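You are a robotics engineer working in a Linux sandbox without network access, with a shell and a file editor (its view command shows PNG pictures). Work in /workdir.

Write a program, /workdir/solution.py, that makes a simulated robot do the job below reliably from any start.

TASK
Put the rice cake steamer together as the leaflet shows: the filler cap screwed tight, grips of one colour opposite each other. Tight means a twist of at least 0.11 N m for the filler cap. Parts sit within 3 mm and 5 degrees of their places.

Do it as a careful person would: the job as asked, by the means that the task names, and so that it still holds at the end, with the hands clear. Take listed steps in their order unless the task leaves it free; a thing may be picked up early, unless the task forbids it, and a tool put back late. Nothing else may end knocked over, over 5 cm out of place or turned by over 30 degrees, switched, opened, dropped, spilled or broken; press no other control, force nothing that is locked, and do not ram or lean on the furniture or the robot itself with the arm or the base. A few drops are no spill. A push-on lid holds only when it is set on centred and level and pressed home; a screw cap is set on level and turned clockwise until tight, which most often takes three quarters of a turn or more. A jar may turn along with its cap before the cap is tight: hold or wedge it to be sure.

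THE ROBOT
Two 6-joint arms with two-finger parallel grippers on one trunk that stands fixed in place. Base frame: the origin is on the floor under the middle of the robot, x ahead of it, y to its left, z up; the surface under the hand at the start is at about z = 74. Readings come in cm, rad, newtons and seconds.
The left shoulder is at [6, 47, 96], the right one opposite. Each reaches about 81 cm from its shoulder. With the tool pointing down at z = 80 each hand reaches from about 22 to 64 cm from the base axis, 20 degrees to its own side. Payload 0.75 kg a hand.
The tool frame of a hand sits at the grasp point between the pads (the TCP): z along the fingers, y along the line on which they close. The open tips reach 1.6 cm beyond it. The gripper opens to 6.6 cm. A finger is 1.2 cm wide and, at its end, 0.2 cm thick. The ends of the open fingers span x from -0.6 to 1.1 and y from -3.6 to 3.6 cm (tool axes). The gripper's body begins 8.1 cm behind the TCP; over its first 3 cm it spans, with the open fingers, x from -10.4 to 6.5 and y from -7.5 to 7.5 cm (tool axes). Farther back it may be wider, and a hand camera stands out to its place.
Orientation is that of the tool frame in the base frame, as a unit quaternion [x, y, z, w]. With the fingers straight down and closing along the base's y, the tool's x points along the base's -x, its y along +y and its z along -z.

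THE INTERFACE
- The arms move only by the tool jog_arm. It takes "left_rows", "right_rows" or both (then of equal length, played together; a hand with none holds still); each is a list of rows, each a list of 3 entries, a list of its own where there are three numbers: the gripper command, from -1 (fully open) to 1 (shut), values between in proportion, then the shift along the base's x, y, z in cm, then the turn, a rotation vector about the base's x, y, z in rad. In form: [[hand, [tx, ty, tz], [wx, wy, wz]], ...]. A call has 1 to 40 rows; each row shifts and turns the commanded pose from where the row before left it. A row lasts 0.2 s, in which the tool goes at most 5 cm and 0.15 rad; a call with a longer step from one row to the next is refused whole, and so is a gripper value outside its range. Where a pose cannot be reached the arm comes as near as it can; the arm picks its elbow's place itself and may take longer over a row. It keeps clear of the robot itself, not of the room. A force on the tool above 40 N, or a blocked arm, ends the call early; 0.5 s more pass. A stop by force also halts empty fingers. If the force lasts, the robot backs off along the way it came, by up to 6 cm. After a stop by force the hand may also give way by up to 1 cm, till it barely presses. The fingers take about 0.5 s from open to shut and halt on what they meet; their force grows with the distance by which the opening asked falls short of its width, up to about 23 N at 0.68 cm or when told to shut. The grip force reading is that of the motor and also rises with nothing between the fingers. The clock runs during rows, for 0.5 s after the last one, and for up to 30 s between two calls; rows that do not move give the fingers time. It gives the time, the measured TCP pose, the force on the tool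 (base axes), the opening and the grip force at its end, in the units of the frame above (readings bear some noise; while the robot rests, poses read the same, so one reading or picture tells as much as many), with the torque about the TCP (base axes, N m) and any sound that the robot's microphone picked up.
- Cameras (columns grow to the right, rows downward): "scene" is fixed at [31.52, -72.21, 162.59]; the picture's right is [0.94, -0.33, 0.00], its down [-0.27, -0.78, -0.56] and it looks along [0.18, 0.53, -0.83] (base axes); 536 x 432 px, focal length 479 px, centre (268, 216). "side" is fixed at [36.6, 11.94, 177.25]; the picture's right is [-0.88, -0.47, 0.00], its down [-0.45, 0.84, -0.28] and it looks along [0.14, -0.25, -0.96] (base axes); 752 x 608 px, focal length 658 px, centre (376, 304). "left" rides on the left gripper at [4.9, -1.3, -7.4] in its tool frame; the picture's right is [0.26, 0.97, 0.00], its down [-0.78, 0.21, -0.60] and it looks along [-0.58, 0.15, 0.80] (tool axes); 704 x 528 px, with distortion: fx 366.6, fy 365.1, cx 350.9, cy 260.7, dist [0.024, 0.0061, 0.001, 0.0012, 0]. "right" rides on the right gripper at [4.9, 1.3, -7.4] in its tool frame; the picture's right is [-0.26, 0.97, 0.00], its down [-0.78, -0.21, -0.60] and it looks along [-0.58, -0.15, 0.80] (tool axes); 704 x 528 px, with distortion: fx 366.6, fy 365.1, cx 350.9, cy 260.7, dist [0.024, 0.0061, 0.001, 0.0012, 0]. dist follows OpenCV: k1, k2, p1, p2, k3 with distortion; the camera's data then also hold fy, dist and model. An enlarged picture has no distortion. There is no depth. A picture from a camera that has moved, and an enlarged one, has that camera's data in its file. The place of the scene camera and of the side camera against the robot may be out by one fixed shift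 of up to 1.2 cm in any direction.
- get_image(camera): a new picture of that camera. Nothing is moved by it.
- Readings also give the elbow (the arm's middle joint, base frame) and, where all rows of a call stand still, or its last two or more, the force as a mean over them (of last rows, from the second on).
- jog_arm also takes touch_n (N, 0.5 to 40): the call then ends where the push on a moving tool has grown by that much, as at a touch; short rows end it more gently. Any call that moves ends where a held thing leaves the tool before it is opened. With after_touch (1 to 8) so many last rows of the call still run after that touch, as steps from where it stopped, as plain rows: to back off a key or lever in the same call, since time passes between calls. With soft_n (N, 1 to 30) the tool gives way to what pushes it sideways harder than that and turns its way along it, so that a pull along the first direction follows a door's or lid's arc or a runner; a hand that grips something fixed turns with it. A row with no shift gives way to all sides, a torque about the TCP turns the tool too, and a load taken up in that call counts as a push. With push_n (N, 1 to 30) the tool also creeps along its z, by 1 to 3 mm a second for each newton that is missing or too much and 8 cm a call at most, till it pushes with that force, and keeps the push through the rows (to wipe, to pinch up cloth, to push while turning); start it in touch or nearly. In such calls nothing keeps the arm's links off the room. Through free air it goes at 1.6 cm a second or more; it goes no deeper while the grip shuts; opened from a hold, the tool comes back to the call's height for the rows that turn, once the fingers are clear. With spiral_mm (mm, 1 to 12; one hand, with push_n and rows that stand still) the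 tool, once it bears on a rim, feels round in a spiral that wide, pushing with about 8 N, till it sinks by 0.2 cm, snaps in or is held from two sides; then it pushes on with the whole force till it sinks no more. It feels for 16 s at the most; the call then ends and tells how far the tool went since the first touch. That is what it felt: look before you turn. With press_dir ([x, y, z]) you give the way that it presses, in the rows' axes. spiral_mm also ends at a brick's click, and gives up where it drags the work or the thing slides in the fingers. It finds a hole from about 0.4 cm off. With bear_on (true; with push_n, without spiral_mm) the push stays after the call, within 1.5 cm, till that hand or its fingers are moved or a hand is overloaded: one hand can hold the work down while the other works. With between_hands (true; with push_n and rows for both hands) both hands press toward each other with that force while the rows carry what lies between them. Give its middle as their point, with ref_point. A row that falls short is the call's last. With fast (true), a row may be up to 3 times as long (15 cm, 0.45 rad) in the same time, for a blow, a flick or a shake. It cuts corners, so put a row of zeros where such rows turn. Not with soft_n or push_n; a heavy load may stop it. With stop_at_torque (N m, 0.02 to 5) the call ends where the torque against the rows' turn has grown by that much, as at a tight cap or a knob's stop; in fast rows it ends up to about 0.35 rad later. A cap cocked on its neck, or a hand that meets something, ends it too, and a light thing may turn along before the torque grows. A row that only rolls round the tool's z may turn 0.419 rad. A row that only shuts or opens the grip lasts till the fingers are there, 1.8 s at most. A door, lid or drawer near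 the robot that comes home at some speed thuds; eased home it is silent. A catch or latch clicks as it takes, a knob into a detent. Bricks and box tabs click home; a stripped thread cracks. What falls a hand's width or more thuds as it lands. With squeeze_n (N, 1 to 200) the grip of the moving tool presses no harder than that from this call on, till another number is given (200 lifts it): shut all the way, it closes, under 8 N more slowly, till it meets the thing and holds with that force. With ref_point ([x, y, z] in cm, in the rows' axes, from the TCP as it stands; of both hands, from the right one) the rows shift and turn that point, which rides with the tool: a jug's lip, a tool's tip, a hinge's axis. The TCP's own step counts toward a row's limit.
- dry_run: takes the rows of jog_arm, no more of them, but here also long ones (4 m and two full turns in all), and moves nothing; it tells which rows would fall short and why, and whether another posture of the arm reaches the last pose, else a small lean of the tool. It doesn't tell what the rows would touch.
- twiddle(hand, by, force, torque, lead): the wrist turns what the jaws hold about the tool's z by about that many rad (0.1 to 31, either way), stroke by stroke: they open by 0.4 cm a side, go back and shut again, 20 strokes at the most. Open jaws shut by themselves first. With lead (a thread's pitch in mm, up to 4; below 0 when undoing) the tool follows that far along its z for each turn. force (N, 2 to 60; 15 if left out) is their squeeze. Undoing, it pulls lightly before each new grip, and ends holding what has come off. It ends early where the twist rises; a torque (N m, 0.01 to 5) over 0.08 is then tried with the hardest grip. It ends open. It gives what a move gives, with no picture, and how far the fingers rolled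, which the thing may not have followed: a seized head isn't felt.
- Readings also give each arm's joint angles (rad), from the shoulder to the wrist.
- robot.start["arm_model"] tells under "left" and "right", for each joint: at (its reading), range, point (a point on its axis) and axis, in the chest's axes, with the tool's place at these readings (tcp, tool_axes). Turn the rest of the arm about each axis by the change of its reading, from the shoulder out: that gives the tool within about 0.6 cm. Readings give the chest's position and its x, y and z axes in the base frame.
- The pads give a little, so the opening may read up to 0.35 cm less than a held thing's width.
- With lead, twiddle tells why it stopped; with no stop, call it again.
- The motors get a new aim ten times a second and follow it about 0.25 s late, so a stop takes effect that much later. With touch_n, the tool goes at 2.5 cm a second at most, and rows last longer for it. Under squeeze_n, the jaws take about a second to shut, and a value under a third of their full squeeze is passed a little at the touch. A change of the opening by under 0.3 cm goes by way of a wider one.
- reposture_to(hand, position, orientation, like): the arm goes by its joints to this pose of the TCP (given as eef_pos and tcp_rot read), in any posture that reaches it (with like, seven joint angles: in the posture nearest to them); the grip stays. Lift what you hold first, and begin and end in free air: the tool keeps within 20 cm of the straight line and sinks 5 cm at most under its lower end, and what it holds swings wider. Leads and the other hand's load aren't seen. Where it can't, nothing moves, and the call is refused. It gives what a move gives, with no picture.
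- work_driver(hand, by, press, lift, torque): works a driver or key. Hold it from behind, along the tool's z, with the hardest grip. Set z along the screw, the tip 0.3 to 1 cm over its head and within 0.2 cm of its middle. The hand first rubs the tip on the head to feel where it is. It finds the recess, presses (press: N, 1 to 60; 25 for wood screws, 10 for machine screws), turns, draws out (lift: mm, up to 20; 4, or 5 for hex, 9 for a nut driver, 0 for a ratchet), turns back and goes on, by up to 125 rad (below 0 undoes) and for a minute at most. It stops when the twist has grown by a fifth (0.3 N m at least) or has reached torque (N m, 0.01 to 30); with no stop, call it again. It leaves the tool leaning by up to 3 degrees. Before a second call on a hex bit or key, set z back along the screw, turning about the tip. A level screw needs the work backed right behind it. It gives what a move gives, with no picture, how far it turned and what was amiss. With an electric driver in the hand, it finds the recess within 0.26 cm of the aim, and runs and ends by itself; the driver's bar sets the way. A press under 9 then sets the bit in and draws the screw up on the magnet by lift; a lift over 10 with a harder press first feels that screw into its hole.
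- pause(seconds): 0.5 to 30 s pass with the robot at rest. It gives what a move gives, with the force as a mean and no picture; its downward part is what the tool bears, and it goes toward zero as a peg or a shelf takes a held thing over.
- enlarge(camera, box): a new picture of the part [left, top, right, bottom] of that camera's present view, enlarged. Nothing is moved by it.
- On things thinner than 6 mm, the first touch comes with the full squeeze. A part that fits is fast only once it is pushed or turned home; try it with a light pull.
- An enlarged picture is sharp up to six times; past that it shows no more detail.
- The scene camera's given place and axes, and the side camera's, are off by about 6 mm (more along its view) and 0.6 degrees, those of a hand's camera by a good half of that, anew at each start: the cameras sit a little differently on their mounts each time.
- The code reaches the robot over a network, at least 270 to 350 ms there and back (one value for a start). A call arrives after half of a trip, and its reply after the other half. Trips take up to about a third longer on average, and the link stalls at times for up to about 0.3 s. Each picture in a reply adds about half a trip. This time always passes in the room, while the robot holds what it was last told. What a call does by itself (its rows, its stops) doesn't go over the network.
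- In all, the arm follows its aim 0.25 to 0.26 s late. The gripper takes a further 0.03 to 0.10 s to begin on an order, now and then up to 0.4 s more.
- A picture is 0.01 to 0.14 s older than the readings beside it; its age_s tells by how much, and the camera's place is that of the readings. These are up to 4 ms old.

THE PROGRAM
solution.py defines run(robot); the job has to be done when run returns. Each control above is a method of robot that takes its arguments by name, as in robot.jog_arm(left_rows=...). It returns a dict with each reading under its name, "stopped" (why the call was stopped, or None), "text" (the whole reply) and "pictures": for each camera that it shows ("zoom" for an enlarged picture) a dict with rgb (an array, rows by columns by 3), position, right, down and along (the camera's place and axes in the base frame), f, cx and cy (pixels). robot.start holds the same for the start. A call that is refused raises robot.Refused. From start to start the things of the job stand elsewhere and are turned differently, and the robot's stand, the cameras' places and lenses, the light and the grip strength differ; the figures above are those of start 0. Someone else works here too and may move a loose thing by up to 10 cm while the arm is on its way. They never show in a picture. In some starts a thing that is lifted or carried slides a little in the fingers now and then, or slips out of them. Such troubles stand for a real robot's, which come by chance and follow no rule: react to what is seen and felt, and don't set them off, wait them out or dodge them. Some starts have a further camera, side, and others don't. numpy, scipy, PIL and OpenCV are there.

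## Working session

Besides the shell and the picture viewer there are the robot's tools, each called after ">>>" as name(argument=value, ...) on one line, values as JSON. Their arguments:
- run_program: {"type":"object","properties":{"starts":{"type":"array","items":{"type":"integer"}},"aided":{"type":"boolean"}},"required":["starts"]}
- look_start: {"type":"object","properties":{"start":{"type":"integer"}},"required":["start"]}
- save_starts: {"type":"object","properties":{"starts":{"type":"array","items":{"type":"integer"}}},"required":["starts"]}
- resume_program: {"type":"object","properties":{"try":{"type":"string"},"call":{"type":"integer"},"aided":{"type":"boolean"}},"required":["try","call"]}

Start 0 reads:
time_s: 0.0
left_eef_pos: [35.01, 5.36, 97.35]
left_tcp_rot: [0.001, 1.0, 0.005, -0.004]
left_contact_force: [-0.5, -0.1, -0.6]
left_torque: [0.02, 0.03, 0.01]
left_opening: 6.6
left_gripper_force: 0.0
left_joint angles: [0.962, 0.562, 0.0, 1.038, 0.0, 1.555, 0.96]
left_elbow: [18.01, 29.7, 118.2]
right_eef_pos: [34.98, -22.95, 107.65]
right_tcp_rot: [0.0, 1.0, -0.003, -0.005]
right_contact_force: [0.1, -0.1, -0.1]
right_torque: [0.0, 0.07, 0.02]
right_opening: 6.6
right_gripper_force: 0.0
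right_joint angles: [0.691, 0.068, 0.0, 1.431, 0.003, 1.655, 0.691]
right_elbow: [12.1, -41.89, 125.5]
chest position: [0.01, -0.0, 96.01]
chest axes: [[1.0, -0.0004, 0.0], [0.0004, 1.0, 0.0], [0.0, 0.0, 1.0]]
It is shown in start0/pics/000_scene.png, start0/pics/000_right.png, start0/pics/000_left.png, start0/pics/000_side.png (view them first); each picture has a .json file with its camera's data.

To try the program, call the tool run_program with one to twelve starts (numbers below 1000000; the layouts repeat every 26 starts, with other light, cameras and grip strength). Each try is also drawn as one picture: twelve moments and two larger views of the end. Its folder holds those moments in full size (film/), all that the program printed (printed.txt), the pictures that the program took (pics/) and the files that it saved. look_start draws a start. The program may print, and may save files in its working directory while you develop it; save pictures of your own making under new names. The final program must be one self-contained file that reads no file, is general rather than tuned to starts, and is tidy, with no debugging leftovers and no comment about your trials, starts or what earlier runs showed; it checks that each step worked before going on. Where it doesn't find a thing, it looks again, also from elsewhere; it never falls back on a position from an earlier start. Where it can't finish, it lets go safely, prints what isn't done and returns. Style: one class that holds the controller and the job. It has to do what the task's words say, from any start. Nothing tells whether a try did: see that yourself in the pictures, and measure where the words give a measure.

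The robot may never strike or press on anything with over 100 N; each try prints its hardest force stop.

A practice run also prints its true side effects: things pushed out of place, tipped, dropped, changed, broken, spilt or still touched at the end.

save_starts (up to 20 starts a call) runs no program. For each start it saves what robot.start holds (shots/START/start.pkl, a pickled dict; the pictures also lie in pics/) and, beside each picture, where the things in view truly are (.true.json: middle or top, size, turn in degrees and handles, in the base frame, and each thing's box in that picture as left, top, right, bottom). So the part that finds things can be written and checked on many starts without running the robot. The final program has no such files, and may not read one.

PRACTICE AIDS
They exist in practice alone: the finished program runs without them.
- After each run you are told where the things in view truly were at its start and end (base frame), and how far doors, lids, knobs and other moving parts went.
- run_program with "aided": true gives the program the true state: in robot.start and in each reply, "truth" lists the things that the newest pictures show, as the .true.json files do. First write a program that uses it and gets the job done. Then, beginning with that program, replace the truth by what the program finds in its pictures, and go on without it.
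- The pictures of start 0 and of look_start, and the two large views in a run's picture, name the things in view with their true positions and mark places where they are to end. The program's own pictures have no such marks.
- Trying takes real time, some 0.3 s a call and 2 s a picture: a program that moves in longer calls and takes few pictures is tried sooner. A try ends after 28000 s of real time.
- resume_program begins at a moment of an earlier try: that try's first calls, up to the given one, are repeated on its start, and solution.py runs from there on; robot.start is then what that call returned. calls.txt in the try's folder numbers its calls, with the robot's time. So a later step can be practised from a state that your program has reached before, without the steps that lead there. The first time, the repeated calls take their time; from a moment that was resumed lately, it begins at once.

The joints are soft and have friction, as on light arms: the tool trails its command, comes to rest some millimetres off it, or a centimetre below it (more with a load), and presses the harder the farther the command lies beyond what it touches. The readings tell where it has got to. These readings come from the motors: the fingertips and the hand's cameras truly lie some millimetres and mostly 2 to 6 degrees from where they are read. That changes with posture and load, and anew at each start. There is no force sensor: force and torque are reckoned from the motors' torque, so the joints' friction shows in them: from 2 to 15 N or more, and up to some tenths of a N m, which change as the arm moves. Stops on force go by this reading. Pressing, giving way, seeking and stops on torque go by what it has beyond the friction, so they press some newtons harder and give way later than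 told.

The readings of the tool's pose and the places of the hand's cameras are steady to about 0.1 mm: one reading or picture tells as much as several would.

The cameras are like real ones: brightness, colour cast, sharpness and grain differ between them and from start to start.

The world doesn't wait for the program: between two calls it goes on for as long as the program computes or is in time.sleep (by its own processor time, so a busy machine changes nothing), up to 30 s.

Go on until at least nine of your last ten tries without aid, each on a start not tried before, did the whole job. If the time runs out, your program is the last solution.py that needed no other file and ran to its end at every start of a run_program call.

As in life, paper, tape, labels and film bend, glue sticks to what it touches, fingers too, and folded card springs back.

```bash
cd /workdir; ls -laR . | head -50; cat start0/pics/*.json; nproc; free -g; python3 -c "import numpy, scipy, cv2, PIL; print(numpy.__version__, scipy.__version__, cv2.__version__, PIL.__version__)"; python3 --version
```

```text
.:
total 16
drwxr-xr-x  4 agent agent 4096 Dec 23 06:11 .
drwxr-xr-x 22 root  root  4096 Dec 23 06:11 ..
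drwxr-xr-x  2 agent agent 4096 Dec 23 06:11 pics
drwxr-xr-x  3 agent agent 4096 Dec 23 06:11 start0

./pics:
total 8
drwxr-xr-x 2 agent agent 4096 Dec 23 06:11 .
drwxr-xr-x 4 agent agent 4096 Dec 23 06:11 ..

./start0:
total 12
drwxr-xr-x 3 agent agent 4096 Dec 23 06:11 .
drwxr-xr-x 4 agent agent 4096 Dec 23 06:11 ..
drwxr-xr-x 2 agent agent 4096 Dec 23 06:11 pics

./start0/pics:
total 1992
drwxr-xr-x 2 agent agent   4096 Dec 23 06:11 .
drwxr-xr-x 3 agent agent   4096 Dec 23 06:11 ..
-rw-r--r-- 1 agent agent    266 Jan  1  1970 000_left.json
-rw-r--r-- 1 agent agent 447876 Jan  1  1970 000_left.png
-rw-r--r-- 1 agent agent    273 Jan  1  1970 000_right.json
-rw-r--r-- 1 agent agent 473466 Jan  1  1970 000_right.png
-rw-r--r-- 1 agent agent    197 Jan  1  1970 000_scene.json
-rw-r--r-- 1 agent agent 388290 Jan  1  1970 000_scene.png
-rw-r--r-- 1 agent agent    196 Jan  1  1970 000_side.json
-rw-r--r-- 1 agent agent 697684 Jan  1  1970 000_side.png
{"position": [30.2, 3.88, 104.8], "right": [-0.2554, 0.9668, 0.0117], "down": [0.78, 0.1988, 0.5934], "along": [0.5713, 0.1607, -0.8049], "f": 366.6, "cx": 350.9, "cy": 260.7, "fy": 365.1, "dist": [0.024, 0.0061, 0.001, 0.0012, 0], "model": "radial", "age_s": 0.032}{"position": [30.07, -21.57, 115.15], "right": [0.2547, 0.9669, -0.0087], "down": [0.7823, -0.2007, 0.5897], "along": [0.5684, -0.157, -0.8075], "f": 366.6, "cx": 350.9, "cy": 260.7, "fy": 365.1, "dist": [0.024, 0.0061, 0.001, 0.0012, 0], "model": "radial", "age_s": 0.028}{"position": [31.52, -72.21, 162.59], "right": [0.9445, -0.3286, 0.0], "down": [-0.2726, -0.7836, -0.5583], "along": [0.1834, 0.5273, -0.8297], "f": 479.1, "cx": 268.0, "cy": 216.0, "age_s": 0.029}{"position": [36.6, 11.94, 177.25], "right": [-0.8803, -0.4744, 0.0], "down": [-0.4547, 0.8438, -0.2849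], "along": [0.1351, -0.2508, -0.9586], "f": 658.0, "cx": 376.0, "cy": 304.0, "age_s": 0.043}2
               total        used        free      shared  buff/cache   available
Mem:               3           0           3           0           0           3
Swap:              0           0           0
2.3.5 1.16.1 4.12.0 12.3.0
Python 3.13.15
```

View /workdir/start0/pics/000_scene.png

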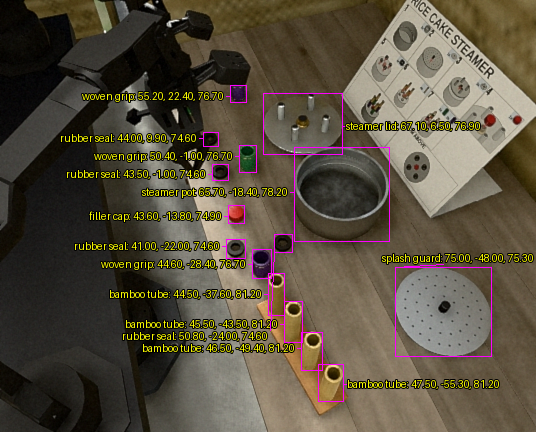

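View /workdir/start0/pics/000_side.png

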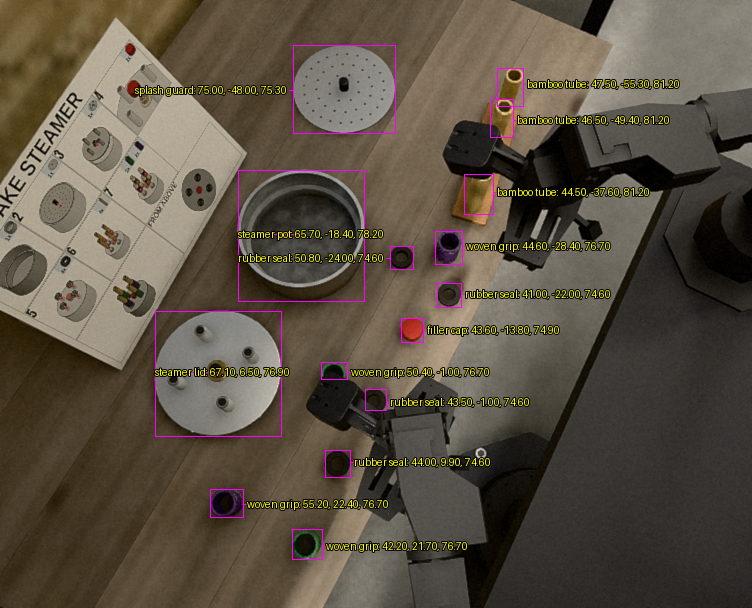

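View /workdir/start0/pics/000_left.png

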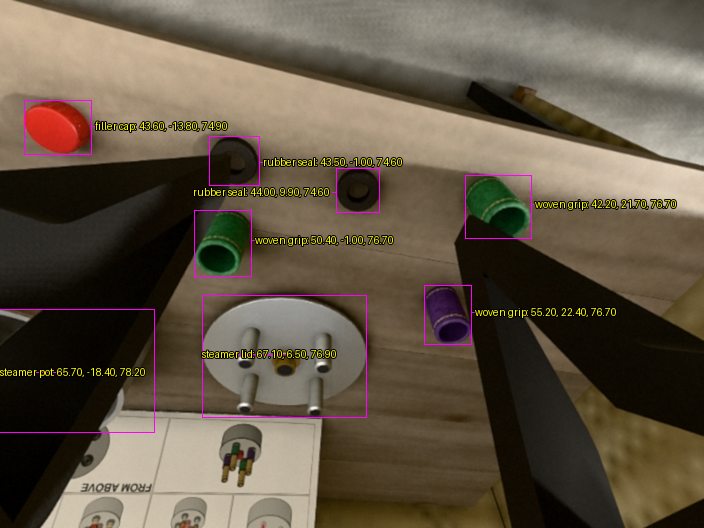

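View /workdir/start0/pics/000_right.png

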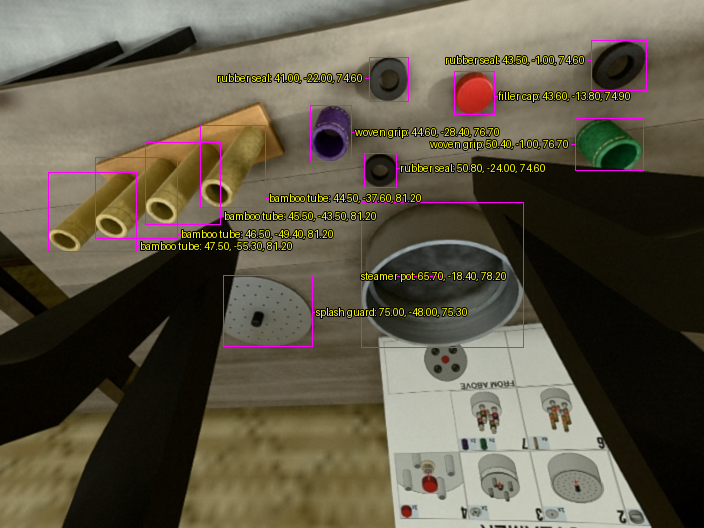

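```bash
cd /workdir; cat > solution.py <<'EOF'
import numpy as np, pickle
from PIL import Image
def run(robot):
    s = robot.start
    print({k:(v if k not in('pictures',) else list(v)) for k,v in s.items()})
    print([m for m in dir(robot) if not m.startswith('__')])
    for i,(cam,box) in enumerate([('scene',[340,0,536,220]),('side',[0,10,250,380]),('side',[90,20,190,130]),('side',[40,90,150,200]),('side',[0,170,110,280]),('side',[100,130,240,240]),('side',[40,210,170,340]),('side',[150,300,290,440]),('side',[235,165,370,305]),('side',[285,35,400,140]),('scene',[255,85,350,160]),('scene',[250,260,360,420])]):
        r = robot.enlarge(camera=cam, box=box)
        p = r['pictures']['zoom']
        print(p['rgb'].shape, {k:v for k,v in p.items() if k!='rgb'})
        print(r['text'])
EOF
```

```text
(no output)
```

>>> run_program(starts=[0], aided=true)

```text
start 0: the program ran to its end; ended at 6 s after 12 calls; force stops 0; side effects: none; picture: runs/001_start0/film.png
truly, at the start (base frame, cm): steamer pot middle [65.7, -18.4, 78.2], turned 173.0 degrees; splash guard middle [75.0, -48.0, 75.3], turned 144.0 degrees; steamer lid middle [67.1, 6.5, 76.9], turned 4.0 degrees; rubber seal middle [41.0, -22.0, 74.6], turned -89.0 degrees; bamboo tube middle [44.5, -37.6, 81.2], turned -80.0 degrees; woven grip middle [44.6, -28.4, 76.7], turned -86.0 degrees; rubber seal middle [44.0, 9.9, 74.6], turned -147.0 degrees; bamboo tube middle [45.5, -43.5, 81.2], turned -80.0 degrees; woven grip middle [50.4, -1.0, 76.7], turned -93.0 degrees; rubber seal middle [43.5, -1.0, 74.6], turned 78.0 degrees; bamboo tube middle [46.5, -49.4, 81.2], turned -80.0 degrees; woven grip middle [55.2, 22.4, 76.7], turned 52.0 degrees; rubber seal middle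 [50.8, -24.0, 74.6], turned 10.0 degrees; bamboo tube middle [47.5, -55.3, 81.2], turned -80.0 degrees; woven grip middle [42.2, 21.7, 76.7], turned -77.0 degrees; filler cap middle [43.6, -13.8, 74.9], turned 135.0 degrees
truly, at the end (base frame, cm): steamer pot middle [65.7, -18.4, 78.2], turned 173.0 degrees; splash guard middle [75.0, -48.0, 75.3], turned 144.0 degrees; steamer lid middle [67.1, 6.5, 76.9], turned 4.0 degrees; rubber seal middle [41.0, -22.0, 74.6], turned -89.0 degrees; bamboo tube middle [44.5, -37.6, 81.2], turned -80.0 degrees; woven grip middle [44.6, -28.4, 76.7], turned -86.0 degrees; rubber seal middle [44.0, 9.9, 74.6], turned -147.0 degrees; bamboo tube middle [45.5, -43.5, 81.2], turned -80.0 degrees; woven grip middle [50.4, -1.0, 76.7], turned -93.0 degrees; rubber seal middle [43.5, -1.0, 74.6], turned 78.0 degrees; bamboo tube middle [46.5, -49.4, 81.2], turned -80.0 degrees; woven grip middle [55.2, 22.4, 76.7], turned 52.0 degrees; rubber seal middle [50.8, -24.0, 74.6], turned 10.0 degrees; bamboo tube middle [47.5, -55.3, 81.2], turned -80.0 degrees; woven grip middle [42.2, 21.7, 76.7], turned -77.0 degrees; filler cap middle [43.6, -13.8, 74.9], turned 135.0 degrees
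ray([ 0.1351, -0.2508, -0.9586]), 'f': 3636.7, 'cx': 1929.2, 'cy': 1182.8, 'age_s': 0.017}
5.53 times; it has an f, cx and cy of its own
(608, 752, 3) {'position': array([ 36.6 ,  11.94, 177.25]), 'right': array([-0.8803, -0.4744,  0.    ]), 'down': array([-0.4547,  0.8438, -0.2849]), 'along': array([ 0.1351, -0.2508, -0.9586]), 'f': 3636.7, 'cx': 2078.3, 'cy': 740.7, 'age_s': 0.018}
5.53 times; it has an f, cx and cy of its own
(608, 752, 3) {'position': array([ 36.6 ,  11.94, 177.25]), 'right': array([-0.8803, -0.4744,  0.    ]), 'down': array([-0.4547,  0.8438, -0.2849]), 'along': array([ 0.1351, -0.2508, -0.9586]), 'f': 3534.2, 'cx': 1482.5, 'cy': 943.2, 'age_s': 0.04}
5.37 times; it has an f, cx and cy of its own
(608, 752, 3) {'position': array([ 36.6 ,  11.94, 177.25]), 'right': array([-0.8803, -0.4744,  0.    ]), 'down': array([-0.4547,  0.8438, -0.2849]), 'along': array([ 0.1351, -0.2508, -0.9586]), 'f': 3077.2, 'cx': 1643.4, 'cy': 439.6, 'age_s': 0.018}
4.68 times; it has an f, cx and cy of its own
(608, 752, 3) {'position': array([ 36.6 ,  11.94, 177.25]), 'right': array([-0.8803, -0.4744,  0.    ]), 'down': array([-0.4547,  0.8438, -0.2849]), 'along': array([ 0.1351, -0.2508, -0.9586]), 'f': 2857.4, 'cx': 1053.5, 'cy': 17.4, 'age_s': 0.036}
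4.34 times; it has an f, cx and cy of its own
(608, 752, 3) {'position': array([ 36.6 ,  11.94, 177.25]), 'right': array([-0.8803, -0.4744,  0.    ]), 'down': array([-0.4547,  0.8438, -0.2849]), 'along': array([ 0.1351, -0.2508, -0.9586]), 'f': 2857.4, 'cx': 695.2, 'cy': 603.7, 'age_s': 0.038}
4.34 times; it has an f, cx and cy of its own
(608, 752, 3) {'position': array([ 36.6 ,  11.94, 177.25]), 'right': array([-0.8803, -0.4744,  0.    ]), 'down': array([-0.4547,  0.8438, -0.2849]), 'along': array([ 0.1351, -0.2508, -0.9586]), 'f': 3809.9, 'cx': 570.0, 'cy': 1557.6, 'age_s': 0.029}
5.79 times; it has an f, cx and cy of its own
(432, 536, 3) {'position': array([ 31.52, -72.21, 162.59]), 'right': array([ 0.9445, -0.3286,  0.    ]), 'down': array([-0.2726, -0.7836, -0.5583]), 'along': array([ 0.1834,  0.5273, -0.8297]), 'f': 2703.2, 'cx': 73.3, 'cy': 743.5, 'age_s': 0.027}
5.64 times; it has an f, cx and cy of its own
(432, 536, 3) {'position': array([ 31.52, -72.21, 162.59]), 'right': array([ 0.9445, -0.3286,  0.    ]), 'down': array([-0.2726, -0.7836, -0.5583]), 'along': array([ 0.1834,  0.5273, -0.8297]), 'f': 1293.6, 'cx': 168.1, 'cy': -118.8, 'age_s': 0.019}
2.70 times; it has an f, cx and cy of its own
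```

>>> save_starts(starts=[0,1,2,3,4,5,6,7,8,9,10,11,12])

```text
shots/0: start.pkl, pics/000_scene.true.json, pics/000_right.true.json, pics/000_left.true.json, pics/000_side.true.json
shots/1: start.pkl, pics/000_scene.true.json, pics/000_right.true.json, pics/000_left.true.json, pics/000_side.true.json
shots/2: start.pkl, pics/000_scene.true.json, pics/000_right.true.json, pics/000_left.true.json, pics/000_side.true.json
shots/3: start.pkl, pics/000_scene.true.json, pics/000_right.true.json, pics/000_left.true.json, pics/000_side.true.json
shots/4: start.pkl, pics/000_scene.true.json, pics/000_right.true.json, pics/000_left.true.json, pics/000_side.true.json
shots/5: start.pkl, pics/000_scene.true.json, pics/000_right.true.json, pics/000_left.true.json, pics/000_side.true.json
shots/6: start.pkl, pics/000_scene.true.json, pics/000_right.true.json, pics/000_left.true.json, pics/000_side.true.json
shots/7: start.pkl, pics/000_scene.true.json, pics/000_right.true.json, pics/000_left.true.json, pics/000_side.true.json
shots/8: start.pkl, pics/000_scene.true.json, pics/000_right.true.json, pics/000_left.true.json, pics/000_side.true.json
shots/9: start.pkl, pics/000_scene.true.json, pics/000_right.true.json, pics/000_left.true.json, pics/000_side.true.json
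shots/10: start.pkl, pics/000_scene.true.json, pics/000_right.true.json, pics/000_left.true.json, pics/000_side.true.json
shots/11: start.pkl, pics/000_scene.true.json, pics/000_right.true.json, pics/000_left.true.json, pics/000_side.true.json
shots/12: start.pkl, pics/000_scene.true.json, pics/000_right.true.json, pics/000_left.true.json, pics/000_side.true.json
```

```bash
cd /workdir; ls -R runs/001_start0; head -c 9000 runs/001_start0/printed.txt; echo; cat shots/0/pics/000_side.true.json
```

```text
runs/001_start0:
calls.txt
film
film.png
pics
printed.txt
solution.py

runs/001_start0/film:
00_0s.png
01_0s.png
02_0s.png
03_5s.png
04_5s.png
05_5s.png
06_5s.png
07_5s.png
08_5s.png
09_6s.png
10_6s.png
11_6s.png

runs/001_start0/pics:
000_left.json
000_left.png
000_right.json
000_right.png
000_scene.json
000_scene.png
000_side.json
000_side.png
001_zoom.json
001_zoom.png
002_zoom.json
002_zoom.png
003_zoom.json
003_zoom.png
004_zoom.json
004_zoom.png
005_zoom.json
005_zoom.png
006_zoom.json
006_zoom.png
007_zoom.json
007_zoom.png
008_zoom.json
008_zoom.png
009_zoom.json
009_zoom.png
010_zoom.json
010_zoom.png
011_zoom.json
011_zoom.png
013_zoom.json
013_zoom.png
{'stopped': None, 'text': 'time_s: 0.0\nleft_eef_pos: [35.01, 5.36, 97.35]\nleft_tcp_rot: [0.001, 1.0, 0.005, -0.004]\nleft_contact_force: [-0.5, -0.1, -0.6]\nleft_torque: [0.02, 0.03, 0.01]\nleft_opening: 6.6\nleft_gripper_force: 0.0\nleft_joint angles: [0.962, 0.562, 0.0, 1.038, 0.0, 1.555, 0.96]\nleft_elbow: [18.01, 29.7, 118.2]\nright_eef_pos: [34.98, -22.95, 107.65]\nright_tcp_rot: [0.0, 1.0, -0.003, -0.005]\nright_contact_force: [0.1, -0.1, -0.1]\nright_torque: [0.0, 0.07, 0.02]\nright_opening: 6.6\nright_gripper_force: 0.0\nright_joint angles: [0.691, 0.068, 0.0, 1.431, 0.003, 1.655, 0.691]\nright_elbow: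 [12.1, -41.89, 125.5]\nchest position: [0.01, -0.0, 96.01]\nchest axes: [[1.0, -0.0004, 0.0], [0.0004, 1.0, 0.0], [0.0, 0.0, 1.0]]', 'time_s': 0.0, 'left_eef_pos': [35.01, 5.36, 97.35], 'left_tcp_rot': [0.001, 1.0, 0.005, -0.004], 'left_contact_force': [-0.5, -0.1, -0.6], 'left_torque': [0.02, 0.03, 0.01], 'left_opening': 6.6, 'left_gripper_force': 0.0, 'left_joint angles': [0.962, 0.562, 0.0, 1.038, 0.0, 1.555, 0.96], 'left_elbow': [18.01, 29.7, 118.2], 'right_eef_pos': [34.98, -22.95, 107.65], 'right_tcp_rot': [0.0, 1.0, -0.003, -0.005], 'right_contact_force': [0.1, -0.1, -0.1], 'right_torque': [0.0, 0.07, 0.02], 'right_opening': 6.6, 'right_gripper_force': 0.0, 'right_joint angles': [0.691, 0.068, 0.0, 1.431, 0.003, 1.655, 0.691], 'right_elbow': [12.1, -41.89, 125.5], 'chest position': [0.01, -0.0, 96.01], 'chest axes': [[1.0, -0.0004, 0.0], [0.0004, 1.0, 0.0], [0.0, 0.0, 1.0]], 'truth': [{'name': 'steamer pot', 'centre': [65.7, -18.4, 78.2], 'size': [19.4, 19.4, 8.5], 'yaw': 173.0, 'tilt': 0, 'foot_top_z': [74.0, 82.5]}, {'name': 'splash guard', 'centre': [75.0, -48.0, 75.3], 'size': [18.2, 18.2, 2.6], 'yaw': 144.0, 'tilt': 0, 'foot_top_z': [74.0, 76.6]}, {'name': 'steamer lid', 'centre': [67.1, 6.5, 76.9], 'size': [19.6, 19.6, 5.8], 'yaw': 4.0, 'tilt': 0, 'foot_top_z': [74.0, 79.8]}, {'name': 'rubber seal', 'centre': [41.0, -22.0, 74.6], 'size': [3.8, 3.8, 1.2], 'yaw': -89.0, 'tilt': 0, 'foot_top_z': [74.0, 75.2]}, {'name': 'bamboo tube', 'centre': [44.5, -37.6, 81.2], 'size': [2.8, 2.8, 12.0], 'yaw': -80.0, 'tilt': 0, 'foot_top_z': [75.2, 87.2]}, {'name': 'woven grip', 'centre': [44.6, -28.4, 76.7], 'size': [3.7, 3.7, 5.5], 'yaw': -86.0, 'tilt': 0, 'foot_top_z': [74.0, 79.5]}, {'name': 'rubber seal', 'centre': [44.0, 9.9, 74.6], 'size': [3.8, 3.8, 1.2], 'yaw': -147.0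, 'tilt': 0, 'foot_top_z': [74.0, 75.2]}, {'name': 'bamboo tube', 'centre': [45.5, -43.5, 81.2], 'size': [2.8, 2.8, 12.0], 'yaw': -80.0, 'tilt': 0, 'foot_top_z': [75.2, 87.2]}, {'name': 'woven grip', 'centre': [50.4, -1.0, 76.7], 'size': [3.7, 3.7, 5.5], 'yaw': -93.0, 'tilt': 0, 'foot_top_z': [74.0, 79.5]}, {'name': 'rubber seal', 'centre': [43.5, -1.0, 74.6], 'size': [3.8, 3.8, 1.2], 'yaw': 78.0, 'tilt': 0, 'foot_top_z': [74.0, 75.2]}, {'name': 'bamboo tube', 'centre': [46.5, -49.4, 81.2], 'size': [2.8, 2.8, 12.0], 'yaw': -80.0, 'tilt': 0, 'foot_top_z': [75.2, 87.2]}, {'name': 'woven grip', 'centre': [55.2, 22.4, 76.7], 'size': [3.7, 3.7, 5.5], 'yaw': 52.0, 'tilt': 0, 'foot_top_z': [74.0, 79.5]}, {'name': 'rubber seal', 'centre': [50.8, -24.0, 74.6], 'size': [3.8, 3.8, 1.2], 'yaw': 10.0, 'tilt': 0, 'foot_top_z': [74.0, 75.2]}, {'name': 'bamboo tube', 'centre': [47.5, -55.3, 81.2], 'size': [2.8, 2.8, 12.0], 'yaw': -80.0, 'tilt': 0, 'foot_top_z': [75.2, 87.2]}, {'name': 'woven grip', 'centre': [42.2, 21.7, 76.7], 'size': [3.7, 3.7, 5.5], 'yaw': -77.0, 'tilt': 0, 'foot_top_z': [74.0, 79.5]}, {'name': 'filler cap', 'centre': [43.6, -13.8, 74.9], 'size': [3.5, 3.5, 1.9], 'yaw': 135.0, 'tilt': 0, 'foot_top_z': [74.0, 75.9]}], 'pictures': ['scene', 'right', 'left', 'side'], 'arm_model': {'left': {'at': [0.96237, 0.56182, 0.0, 1.03917, 0.00052, 1.55456, 0.96011], 'range': [[-3.05433, 3.05433], [-1.81514, 1.22173], [0.0, 0.0], [0.03491, 3.10669], [-3.05433, 3.05433], [-1.8326, 2.19911], [-3.05433, 3.05433]], 'point': [[6.0, 47.0, -4.81], [6.0, 47.0, 0.0], [6.0, 47.0, 0.0], [18.01, 29.75, 22.22], [29.44, 13.35, 21.62], [35.15, 5.15, 21.31], [35.07, 5.26, 10.84]], 'axis': [[0.0, 0.0, -1.0], [0.8206, 0.5716, 0.0], [0.0, 0.0, 0.0], [0.8206, 0.5716, 0.0], [-0.5713, 0.8202, 0.0301], [0.8205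, 0.5716, -0.0005], [0.0083, -0.0111, 0.9999]], 'slides': [False, False, False, False, False, False, False], 'tcp': [35.0, 5.37, 1.34], 'tool_axes': [[-1.0, 0.0014, 0.0076], [0.0015, 0.9999, 0.0111], [-0.0075, 0.0111, -0.9999]]}, 'right': {'at': [0.69167, 0.06859, 0.0, 1.43152, 0.00314, 1.65422, 0.6908], 'range': [[-3.05433, 3.05433], [-1.81514, 1.22173], [0.0, 0.0], [0.03491, 3.10669], [-3.05433, 3.05433], [-1.8326, 2.19911], [-3.05433, 3.05433]], 'point': [[6.0, -47.0, -4.8], [6.0, -47.0, 0.0], [6.0, -47.0, 0.0], [12.16, -41.9, 29.52], [27.52, -29.18, 30.94], [35.21, -22.81, 31.64], [35.08, -22.87, 21.17]], 'axis': [[0.0, 0.0, 1.0], [-0.6378, 0.7702, 0.0], [0.0, 0.0, 0.0], [-0.6378, 0.7702, 0.0], [0.7683, 0.6362, 0.0708], [-0.638, 0.77, 0.0032], [-0.0117, -0.0055, -0.9999]], 'slides': [False, False, False, False, False, False, False], 'tcp': [34.98, -22.92, 11.67], 'tool_axes': [[-0.9999, -0.0003, 0.0109], [-0.0004, 1.0, -0.0055], [-0.0109, -0.0055, -0.9999]]}}}
['Refused', '_answer', '_n', 'start']
(432, 536, 3) {'position': array([ 31.52, -72.21, 162.59]), 'right': array([ 0.9445, -0.3286,  0.    ]), 'down': array([-0.2726, -0.7836, -0.5583]), 'along': array([ 0.1834,  0.5273, -0.8297]), 'f': 940.8, 'cx': 9.7, 'cy': 424.1, 'age_s': 0.041}
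1.96 times; it has an f, cx and cy of its own
(608, 752, 3) {'position': array([ 36.6 ,  11.94, 177.25]), 'right': array([-0.8803, -0.4744,  0.    ]), 'down': array([-0.4547,  0.8438, -0.2849]), 'along': array([ 0.1351, -0.2508, -0.9586]), 'f': 1081.2, 'cx': 617.9, 'cy': 483.1, 'age_s': 0.033}
1.64 times; it has an f, cx and cy of its own
(608, 752, 3) {'position': array([ 36.6 ,  11.94, 177.25]), 'right': array([-0.8803, -0.4744,  0.    ]), 'down': array([-0.4547,  0.8438, -0.2849]), 'along': array([ 0.1351, -0.2508, -0.9586]), 'f': 3636.7, 'cx': 1680.4, 'cy': 1569.7, 'age_s': 0.025}
5.53 times; it has an f, cx and cy of its own
(608, 752, 3) {'position': array([ 36.6 ,  11.94, 177.25]), 'right': array([-0.8803, -0.4744,  0.    ]), 'down': array([-0.4547,  0.8438, -0.2849]), 'along': array([ 0.1351, -0.2508, -0.9586]), 'f': 3636.7, 'cx': 1929.2, 'cy': 1182.8, 'age_s': 0.017}
5.53 times; it has an f, cx and cy of its own
(608, 752, 3) {'position': array([ 36.6 ,  11.94, 177.25]), 'right': array([-0.8803, -0.4744,  0.    ]), 'down': array([-0.4547,  0.8438, -0.2849]), 'along': array([ 0.1351, -0.2508, -0.9586]), 'f': 3636.7, 'cx': 2078.3, 'cy': 740.7, 'age_s': 0.018}
5.53 times; it has an f, cx and cy of its own
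(608, 752, 3) {'position': array([ 36.6 ,  11.94, 177.25]), 'right': array([-0.8803, -0.4744,  0.    ]), 'down': array([-0.4547,  0.8438, -0.2849]), 'along': array([ 0.1351, -0.2508, -0.9586]), 'f': 3534.2, 'cx': 1482.5, 'cy': 943.2, 'age_s': 0.04}
5.37 times; it has an f, cx and cy of its own
(608, 752, 3) {'position': array([ 36.6 ,  11.94, 177.25]), 'right': array([-0.8803, -0.4744,  0.    ]), 'down': array([-0.4547,  0.8438, -0.2849]), 'along': array([ 0.1351, -0.2508, -0.9586]), 'f': 3077.2, 'cx': 1643.4, 'cy': 439.6, 'age_s': 0.018}
4.68 times; it has an f, cx and cy of its own
(608, 752, 3) {'position': array([ 36.6 ,  11.94, 177.25]), 'right': array([-0.8803, -0.4744,  0.    ]), 'down': array([-0.4547,  0.8438, -0.2849]), 'along': array([ 0.1351, -0.2508, -0.9586]), 'f': 2857.4, 'cx': 1053.5, 'cy': 17.4, 'age_s': 0.036}
4.34 times; it has an f, cx and cy of its own
(608, 752, 3) {'position': array([ 36.6 ,  11.94, 177.25]), 'right': array([-0.8803, -0.4744,  0.    ]), 'down': array([-0.4547,  0.8438, -0.2849]), 'along': array([ 0.1351, -0.2508, -0.9586]), 'f': 2857.4, 'cx': 695.2, 'cy': 603.7, 'age_s': 0.038}
4.34 times; it has an f, cx and cy of its own
(608, 752, 3) {'position': array([ 36.6 ,  11.94, 177.25]), 'right': array([-0.8803, -0.4744,  0.    ]), 'down': array([-0.4547,  0.8438, -0.2849]), 'along': array([ 0.1351, -0.2508, -0.9586]), 'f': 3809.9, 'cx': 570.0, 'cy': 1557.6, 'age_s': 0.029}
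5.79 times; it has an f, cx and cy of its own
(432, 536, 3) {'position': array([ 31.52, -72.21, 162.59]), 'right': array([ 0.9445, -0.3286,  0.    ]), 'down': array([-0.2726, -0.7836, -0.5583]), 'along': array([ 0.1834,  0.5273, -0.8297]), 'f': 2703.2, 'cx': 73.3, 'cy': 743.5, 'age_s': 0.027}
5.64 times; it has an f, cx and cy of its own
(432, 536, 3) {'position': array([ 31.52, -72.21, 162.59]), 'right': array([ 0.9445, -0.3286,  0.    ]), 'down': array([-0.2726, -0.7836, -0.5583]), 'along': array([ 0.1834,  0.5273, -0.8297]), 'f': 1293.6, 'cx': 168.1, 'cy': -118.8, 'age_s': 0.019}
2.70 times; it has an f, cx and cy of its own

{"time_s": 0.0, "things": [{"name": "steamer pot", "centre": [65.7, -18.4, 78.2], "size": [19.4, 19.4, 8.5], "yaw": 173.0, "tilt": 0, "foot_top_z": [74.0, 82.5], "box": [238, 170, 364, 301]}, {"name": "splash guard", "centre": [75.0, -48.0, 75.3], "size": [18.2, 18.2, 2.6], "yaw": 144.0, "tilt": 0, "foot_top_z": [74.0, 76.6], "box": [293, 45, 395, 133]}, {"name": "steamer lid", "centre": [67.1, 6.5, 76.9], "size": [19.6, 19.6, 5.8], "yaw": 4.0, "tilt": 0, "foot_top_z": [74.0, 79.8], "box": [155, 311, 281, 436]}, {"name": "rubber seal", "centre": [41.0, -22.0, 74.6], "size": [3.8, 3.8, 1.2], "yaw": -89.0, "tilt": 0, "foot_top_z": [74.0, 75.2], "box": [437, 283, 461, 307]}, {"name": "bamboo tube", "centre": [44.5, -37.6, 81.2], "size": [2.8, 2.8, 12.0], "yaw": -80.0, "tilt": 0, "foot_top_z": [75.2, 87.2], "box": [464, 174, 493, 214]}, {"name": "woven grip", "centre": [44.6, -28.4, 76.7], "size": [3.7, 3.7, 5.5], "yaw": -86.0, "tilt": 0, "foot_top_z": [74.0, 79.5], "box": [435, 231, 462, 264]}, {"name": "rubber seal", "centre": [44.0, 9.9, 74.6], "size": [3.8, 3.8, 1.2], "yaw": -147.0, "tilt": 0, "foot_top_z": [74.0, 75.2], "box": [325, 450, 350, 477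]}, {"name": "bamboo tube", "centre": [45.5, -43.5, 81.2], "size": [2.8, 2.8, 12.0], "yaw": -80.0, "tilt": 0, "foot_top_z": [75.2, 87.2]}, {"name": "woven grip", "centre": [50.4, -1.0, 76.7], "size": [3.7, 3.7, 5.5], "yaw": -93.0, "tilt": 0, "foot_top_z": [74.0, 79.5], "box": [321, 362, 347, 379]}, {"name": "rubber seal", "centre": [43.5, -1.0, 74.6], "size": [3.8, 3.8, 1.2], "yaw": 78.0, "tilt": 0, "foot_top_z": [74.0, 75.2], "box": [365, 389, 386, 410]}, {"name": "bamboo tube", "centre": [46.5, -49.4, 81.2], "size": [2.8, 2.8, 12.0], "yaw": -80.0, "tilt": 0, "foot_top_z": [75.2, 87.2], "box": [490, 99, 513, 137]}, {"name": "woven grip", "centre": [55.2, 22.4, 76.7], "size": [3.7, 3.7, 5.5], "yaw": 52.0, "tilt": 0, "foot_top_z": [74.0, 79.5], "box": [210, 489, 243, 517]}, {"name": "rubber seal", "centre": [50.8, -24.0, 74.6], "size": [3.8, 3.8, 1.2], "yaw": 10.0, "tilt": 0, "foot_top_z": [74.0, 75.2], "box": [390, 246, 413, 269]}, {"name": "bamboo tube", "centre": [47.5, -55.3, 81.2], "size": [2.8, 2.8, 12.0], "yaw": -80.0, "tilt": 0, "foot_top_z": [75.2, 87.2], "box": [497, 68, 523, 106]}, {"name": "woven grip", "centre": [42.2, 21.7, 76.7], "size": [3.7, 3.7, 5.5], "yaw": -77.0, "tilt": 0, "foot_top_z": [74.0, 79.5], "box": [292, 529, 322, 559]}, {"name": "filler cap", "centre": [43.6, -13.8, 74.9], "size": [3.5, 3.5, 1.9], "yaw": 135.0, "tilt": 0, "foot_top_z": [74.0, 75.9], "box": [401, 318, 423, 342]}]}
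```

```bash
cd /workdir; mkdir -p tmp; cat > mont.py <<'EOF'
import sys
from PIL import Image, ImageDraw
def mont(files,out,cols=3,w=None,label=True):
    ims=[Image.open(f).convert('RGB') for f in files]
    if w is None: w=ims[0].size[0]
    ims=[i.resize((w,int(i.size[1]*w/i.size[0])),Image.LANCZOS) for i in ims]
    h=max(i.size[1] for i in ims)
    rows=(len(ims)+cols-1)//cols
    M=Image.new('RGB',(w*cols,h*rows))
    for k,i in enumerate(ims):
        if label: ImageDraw.Draw(i).text((3,3),'/'.join(files[k].split('/')[-3:]),fill=(255,255,0))
        M.paste(i,((k%cols)*w,(k//cols)*h))
    M.save(out)
if __name__=='__main__':
    mont(sys.argv[4:],sys.argv[1],int(sys.argv[2]),int(sys.argv[3]))
EOF
P=runs/001_start0/pics; python3 mont.py tmp/a.png 2 752 $P/003_zoom.png $P/004_zoom.png $P/005_zoom.png $P/006_zoom.png;  python3 mont.py tmp/b.png 2 752 $P/007_zoom.png $P/008_zoom.png $P/009_zoom.png $P/010_zoom.png $P/011_zoom.png $P/013_zoom.png
```

```text
(no output)
```

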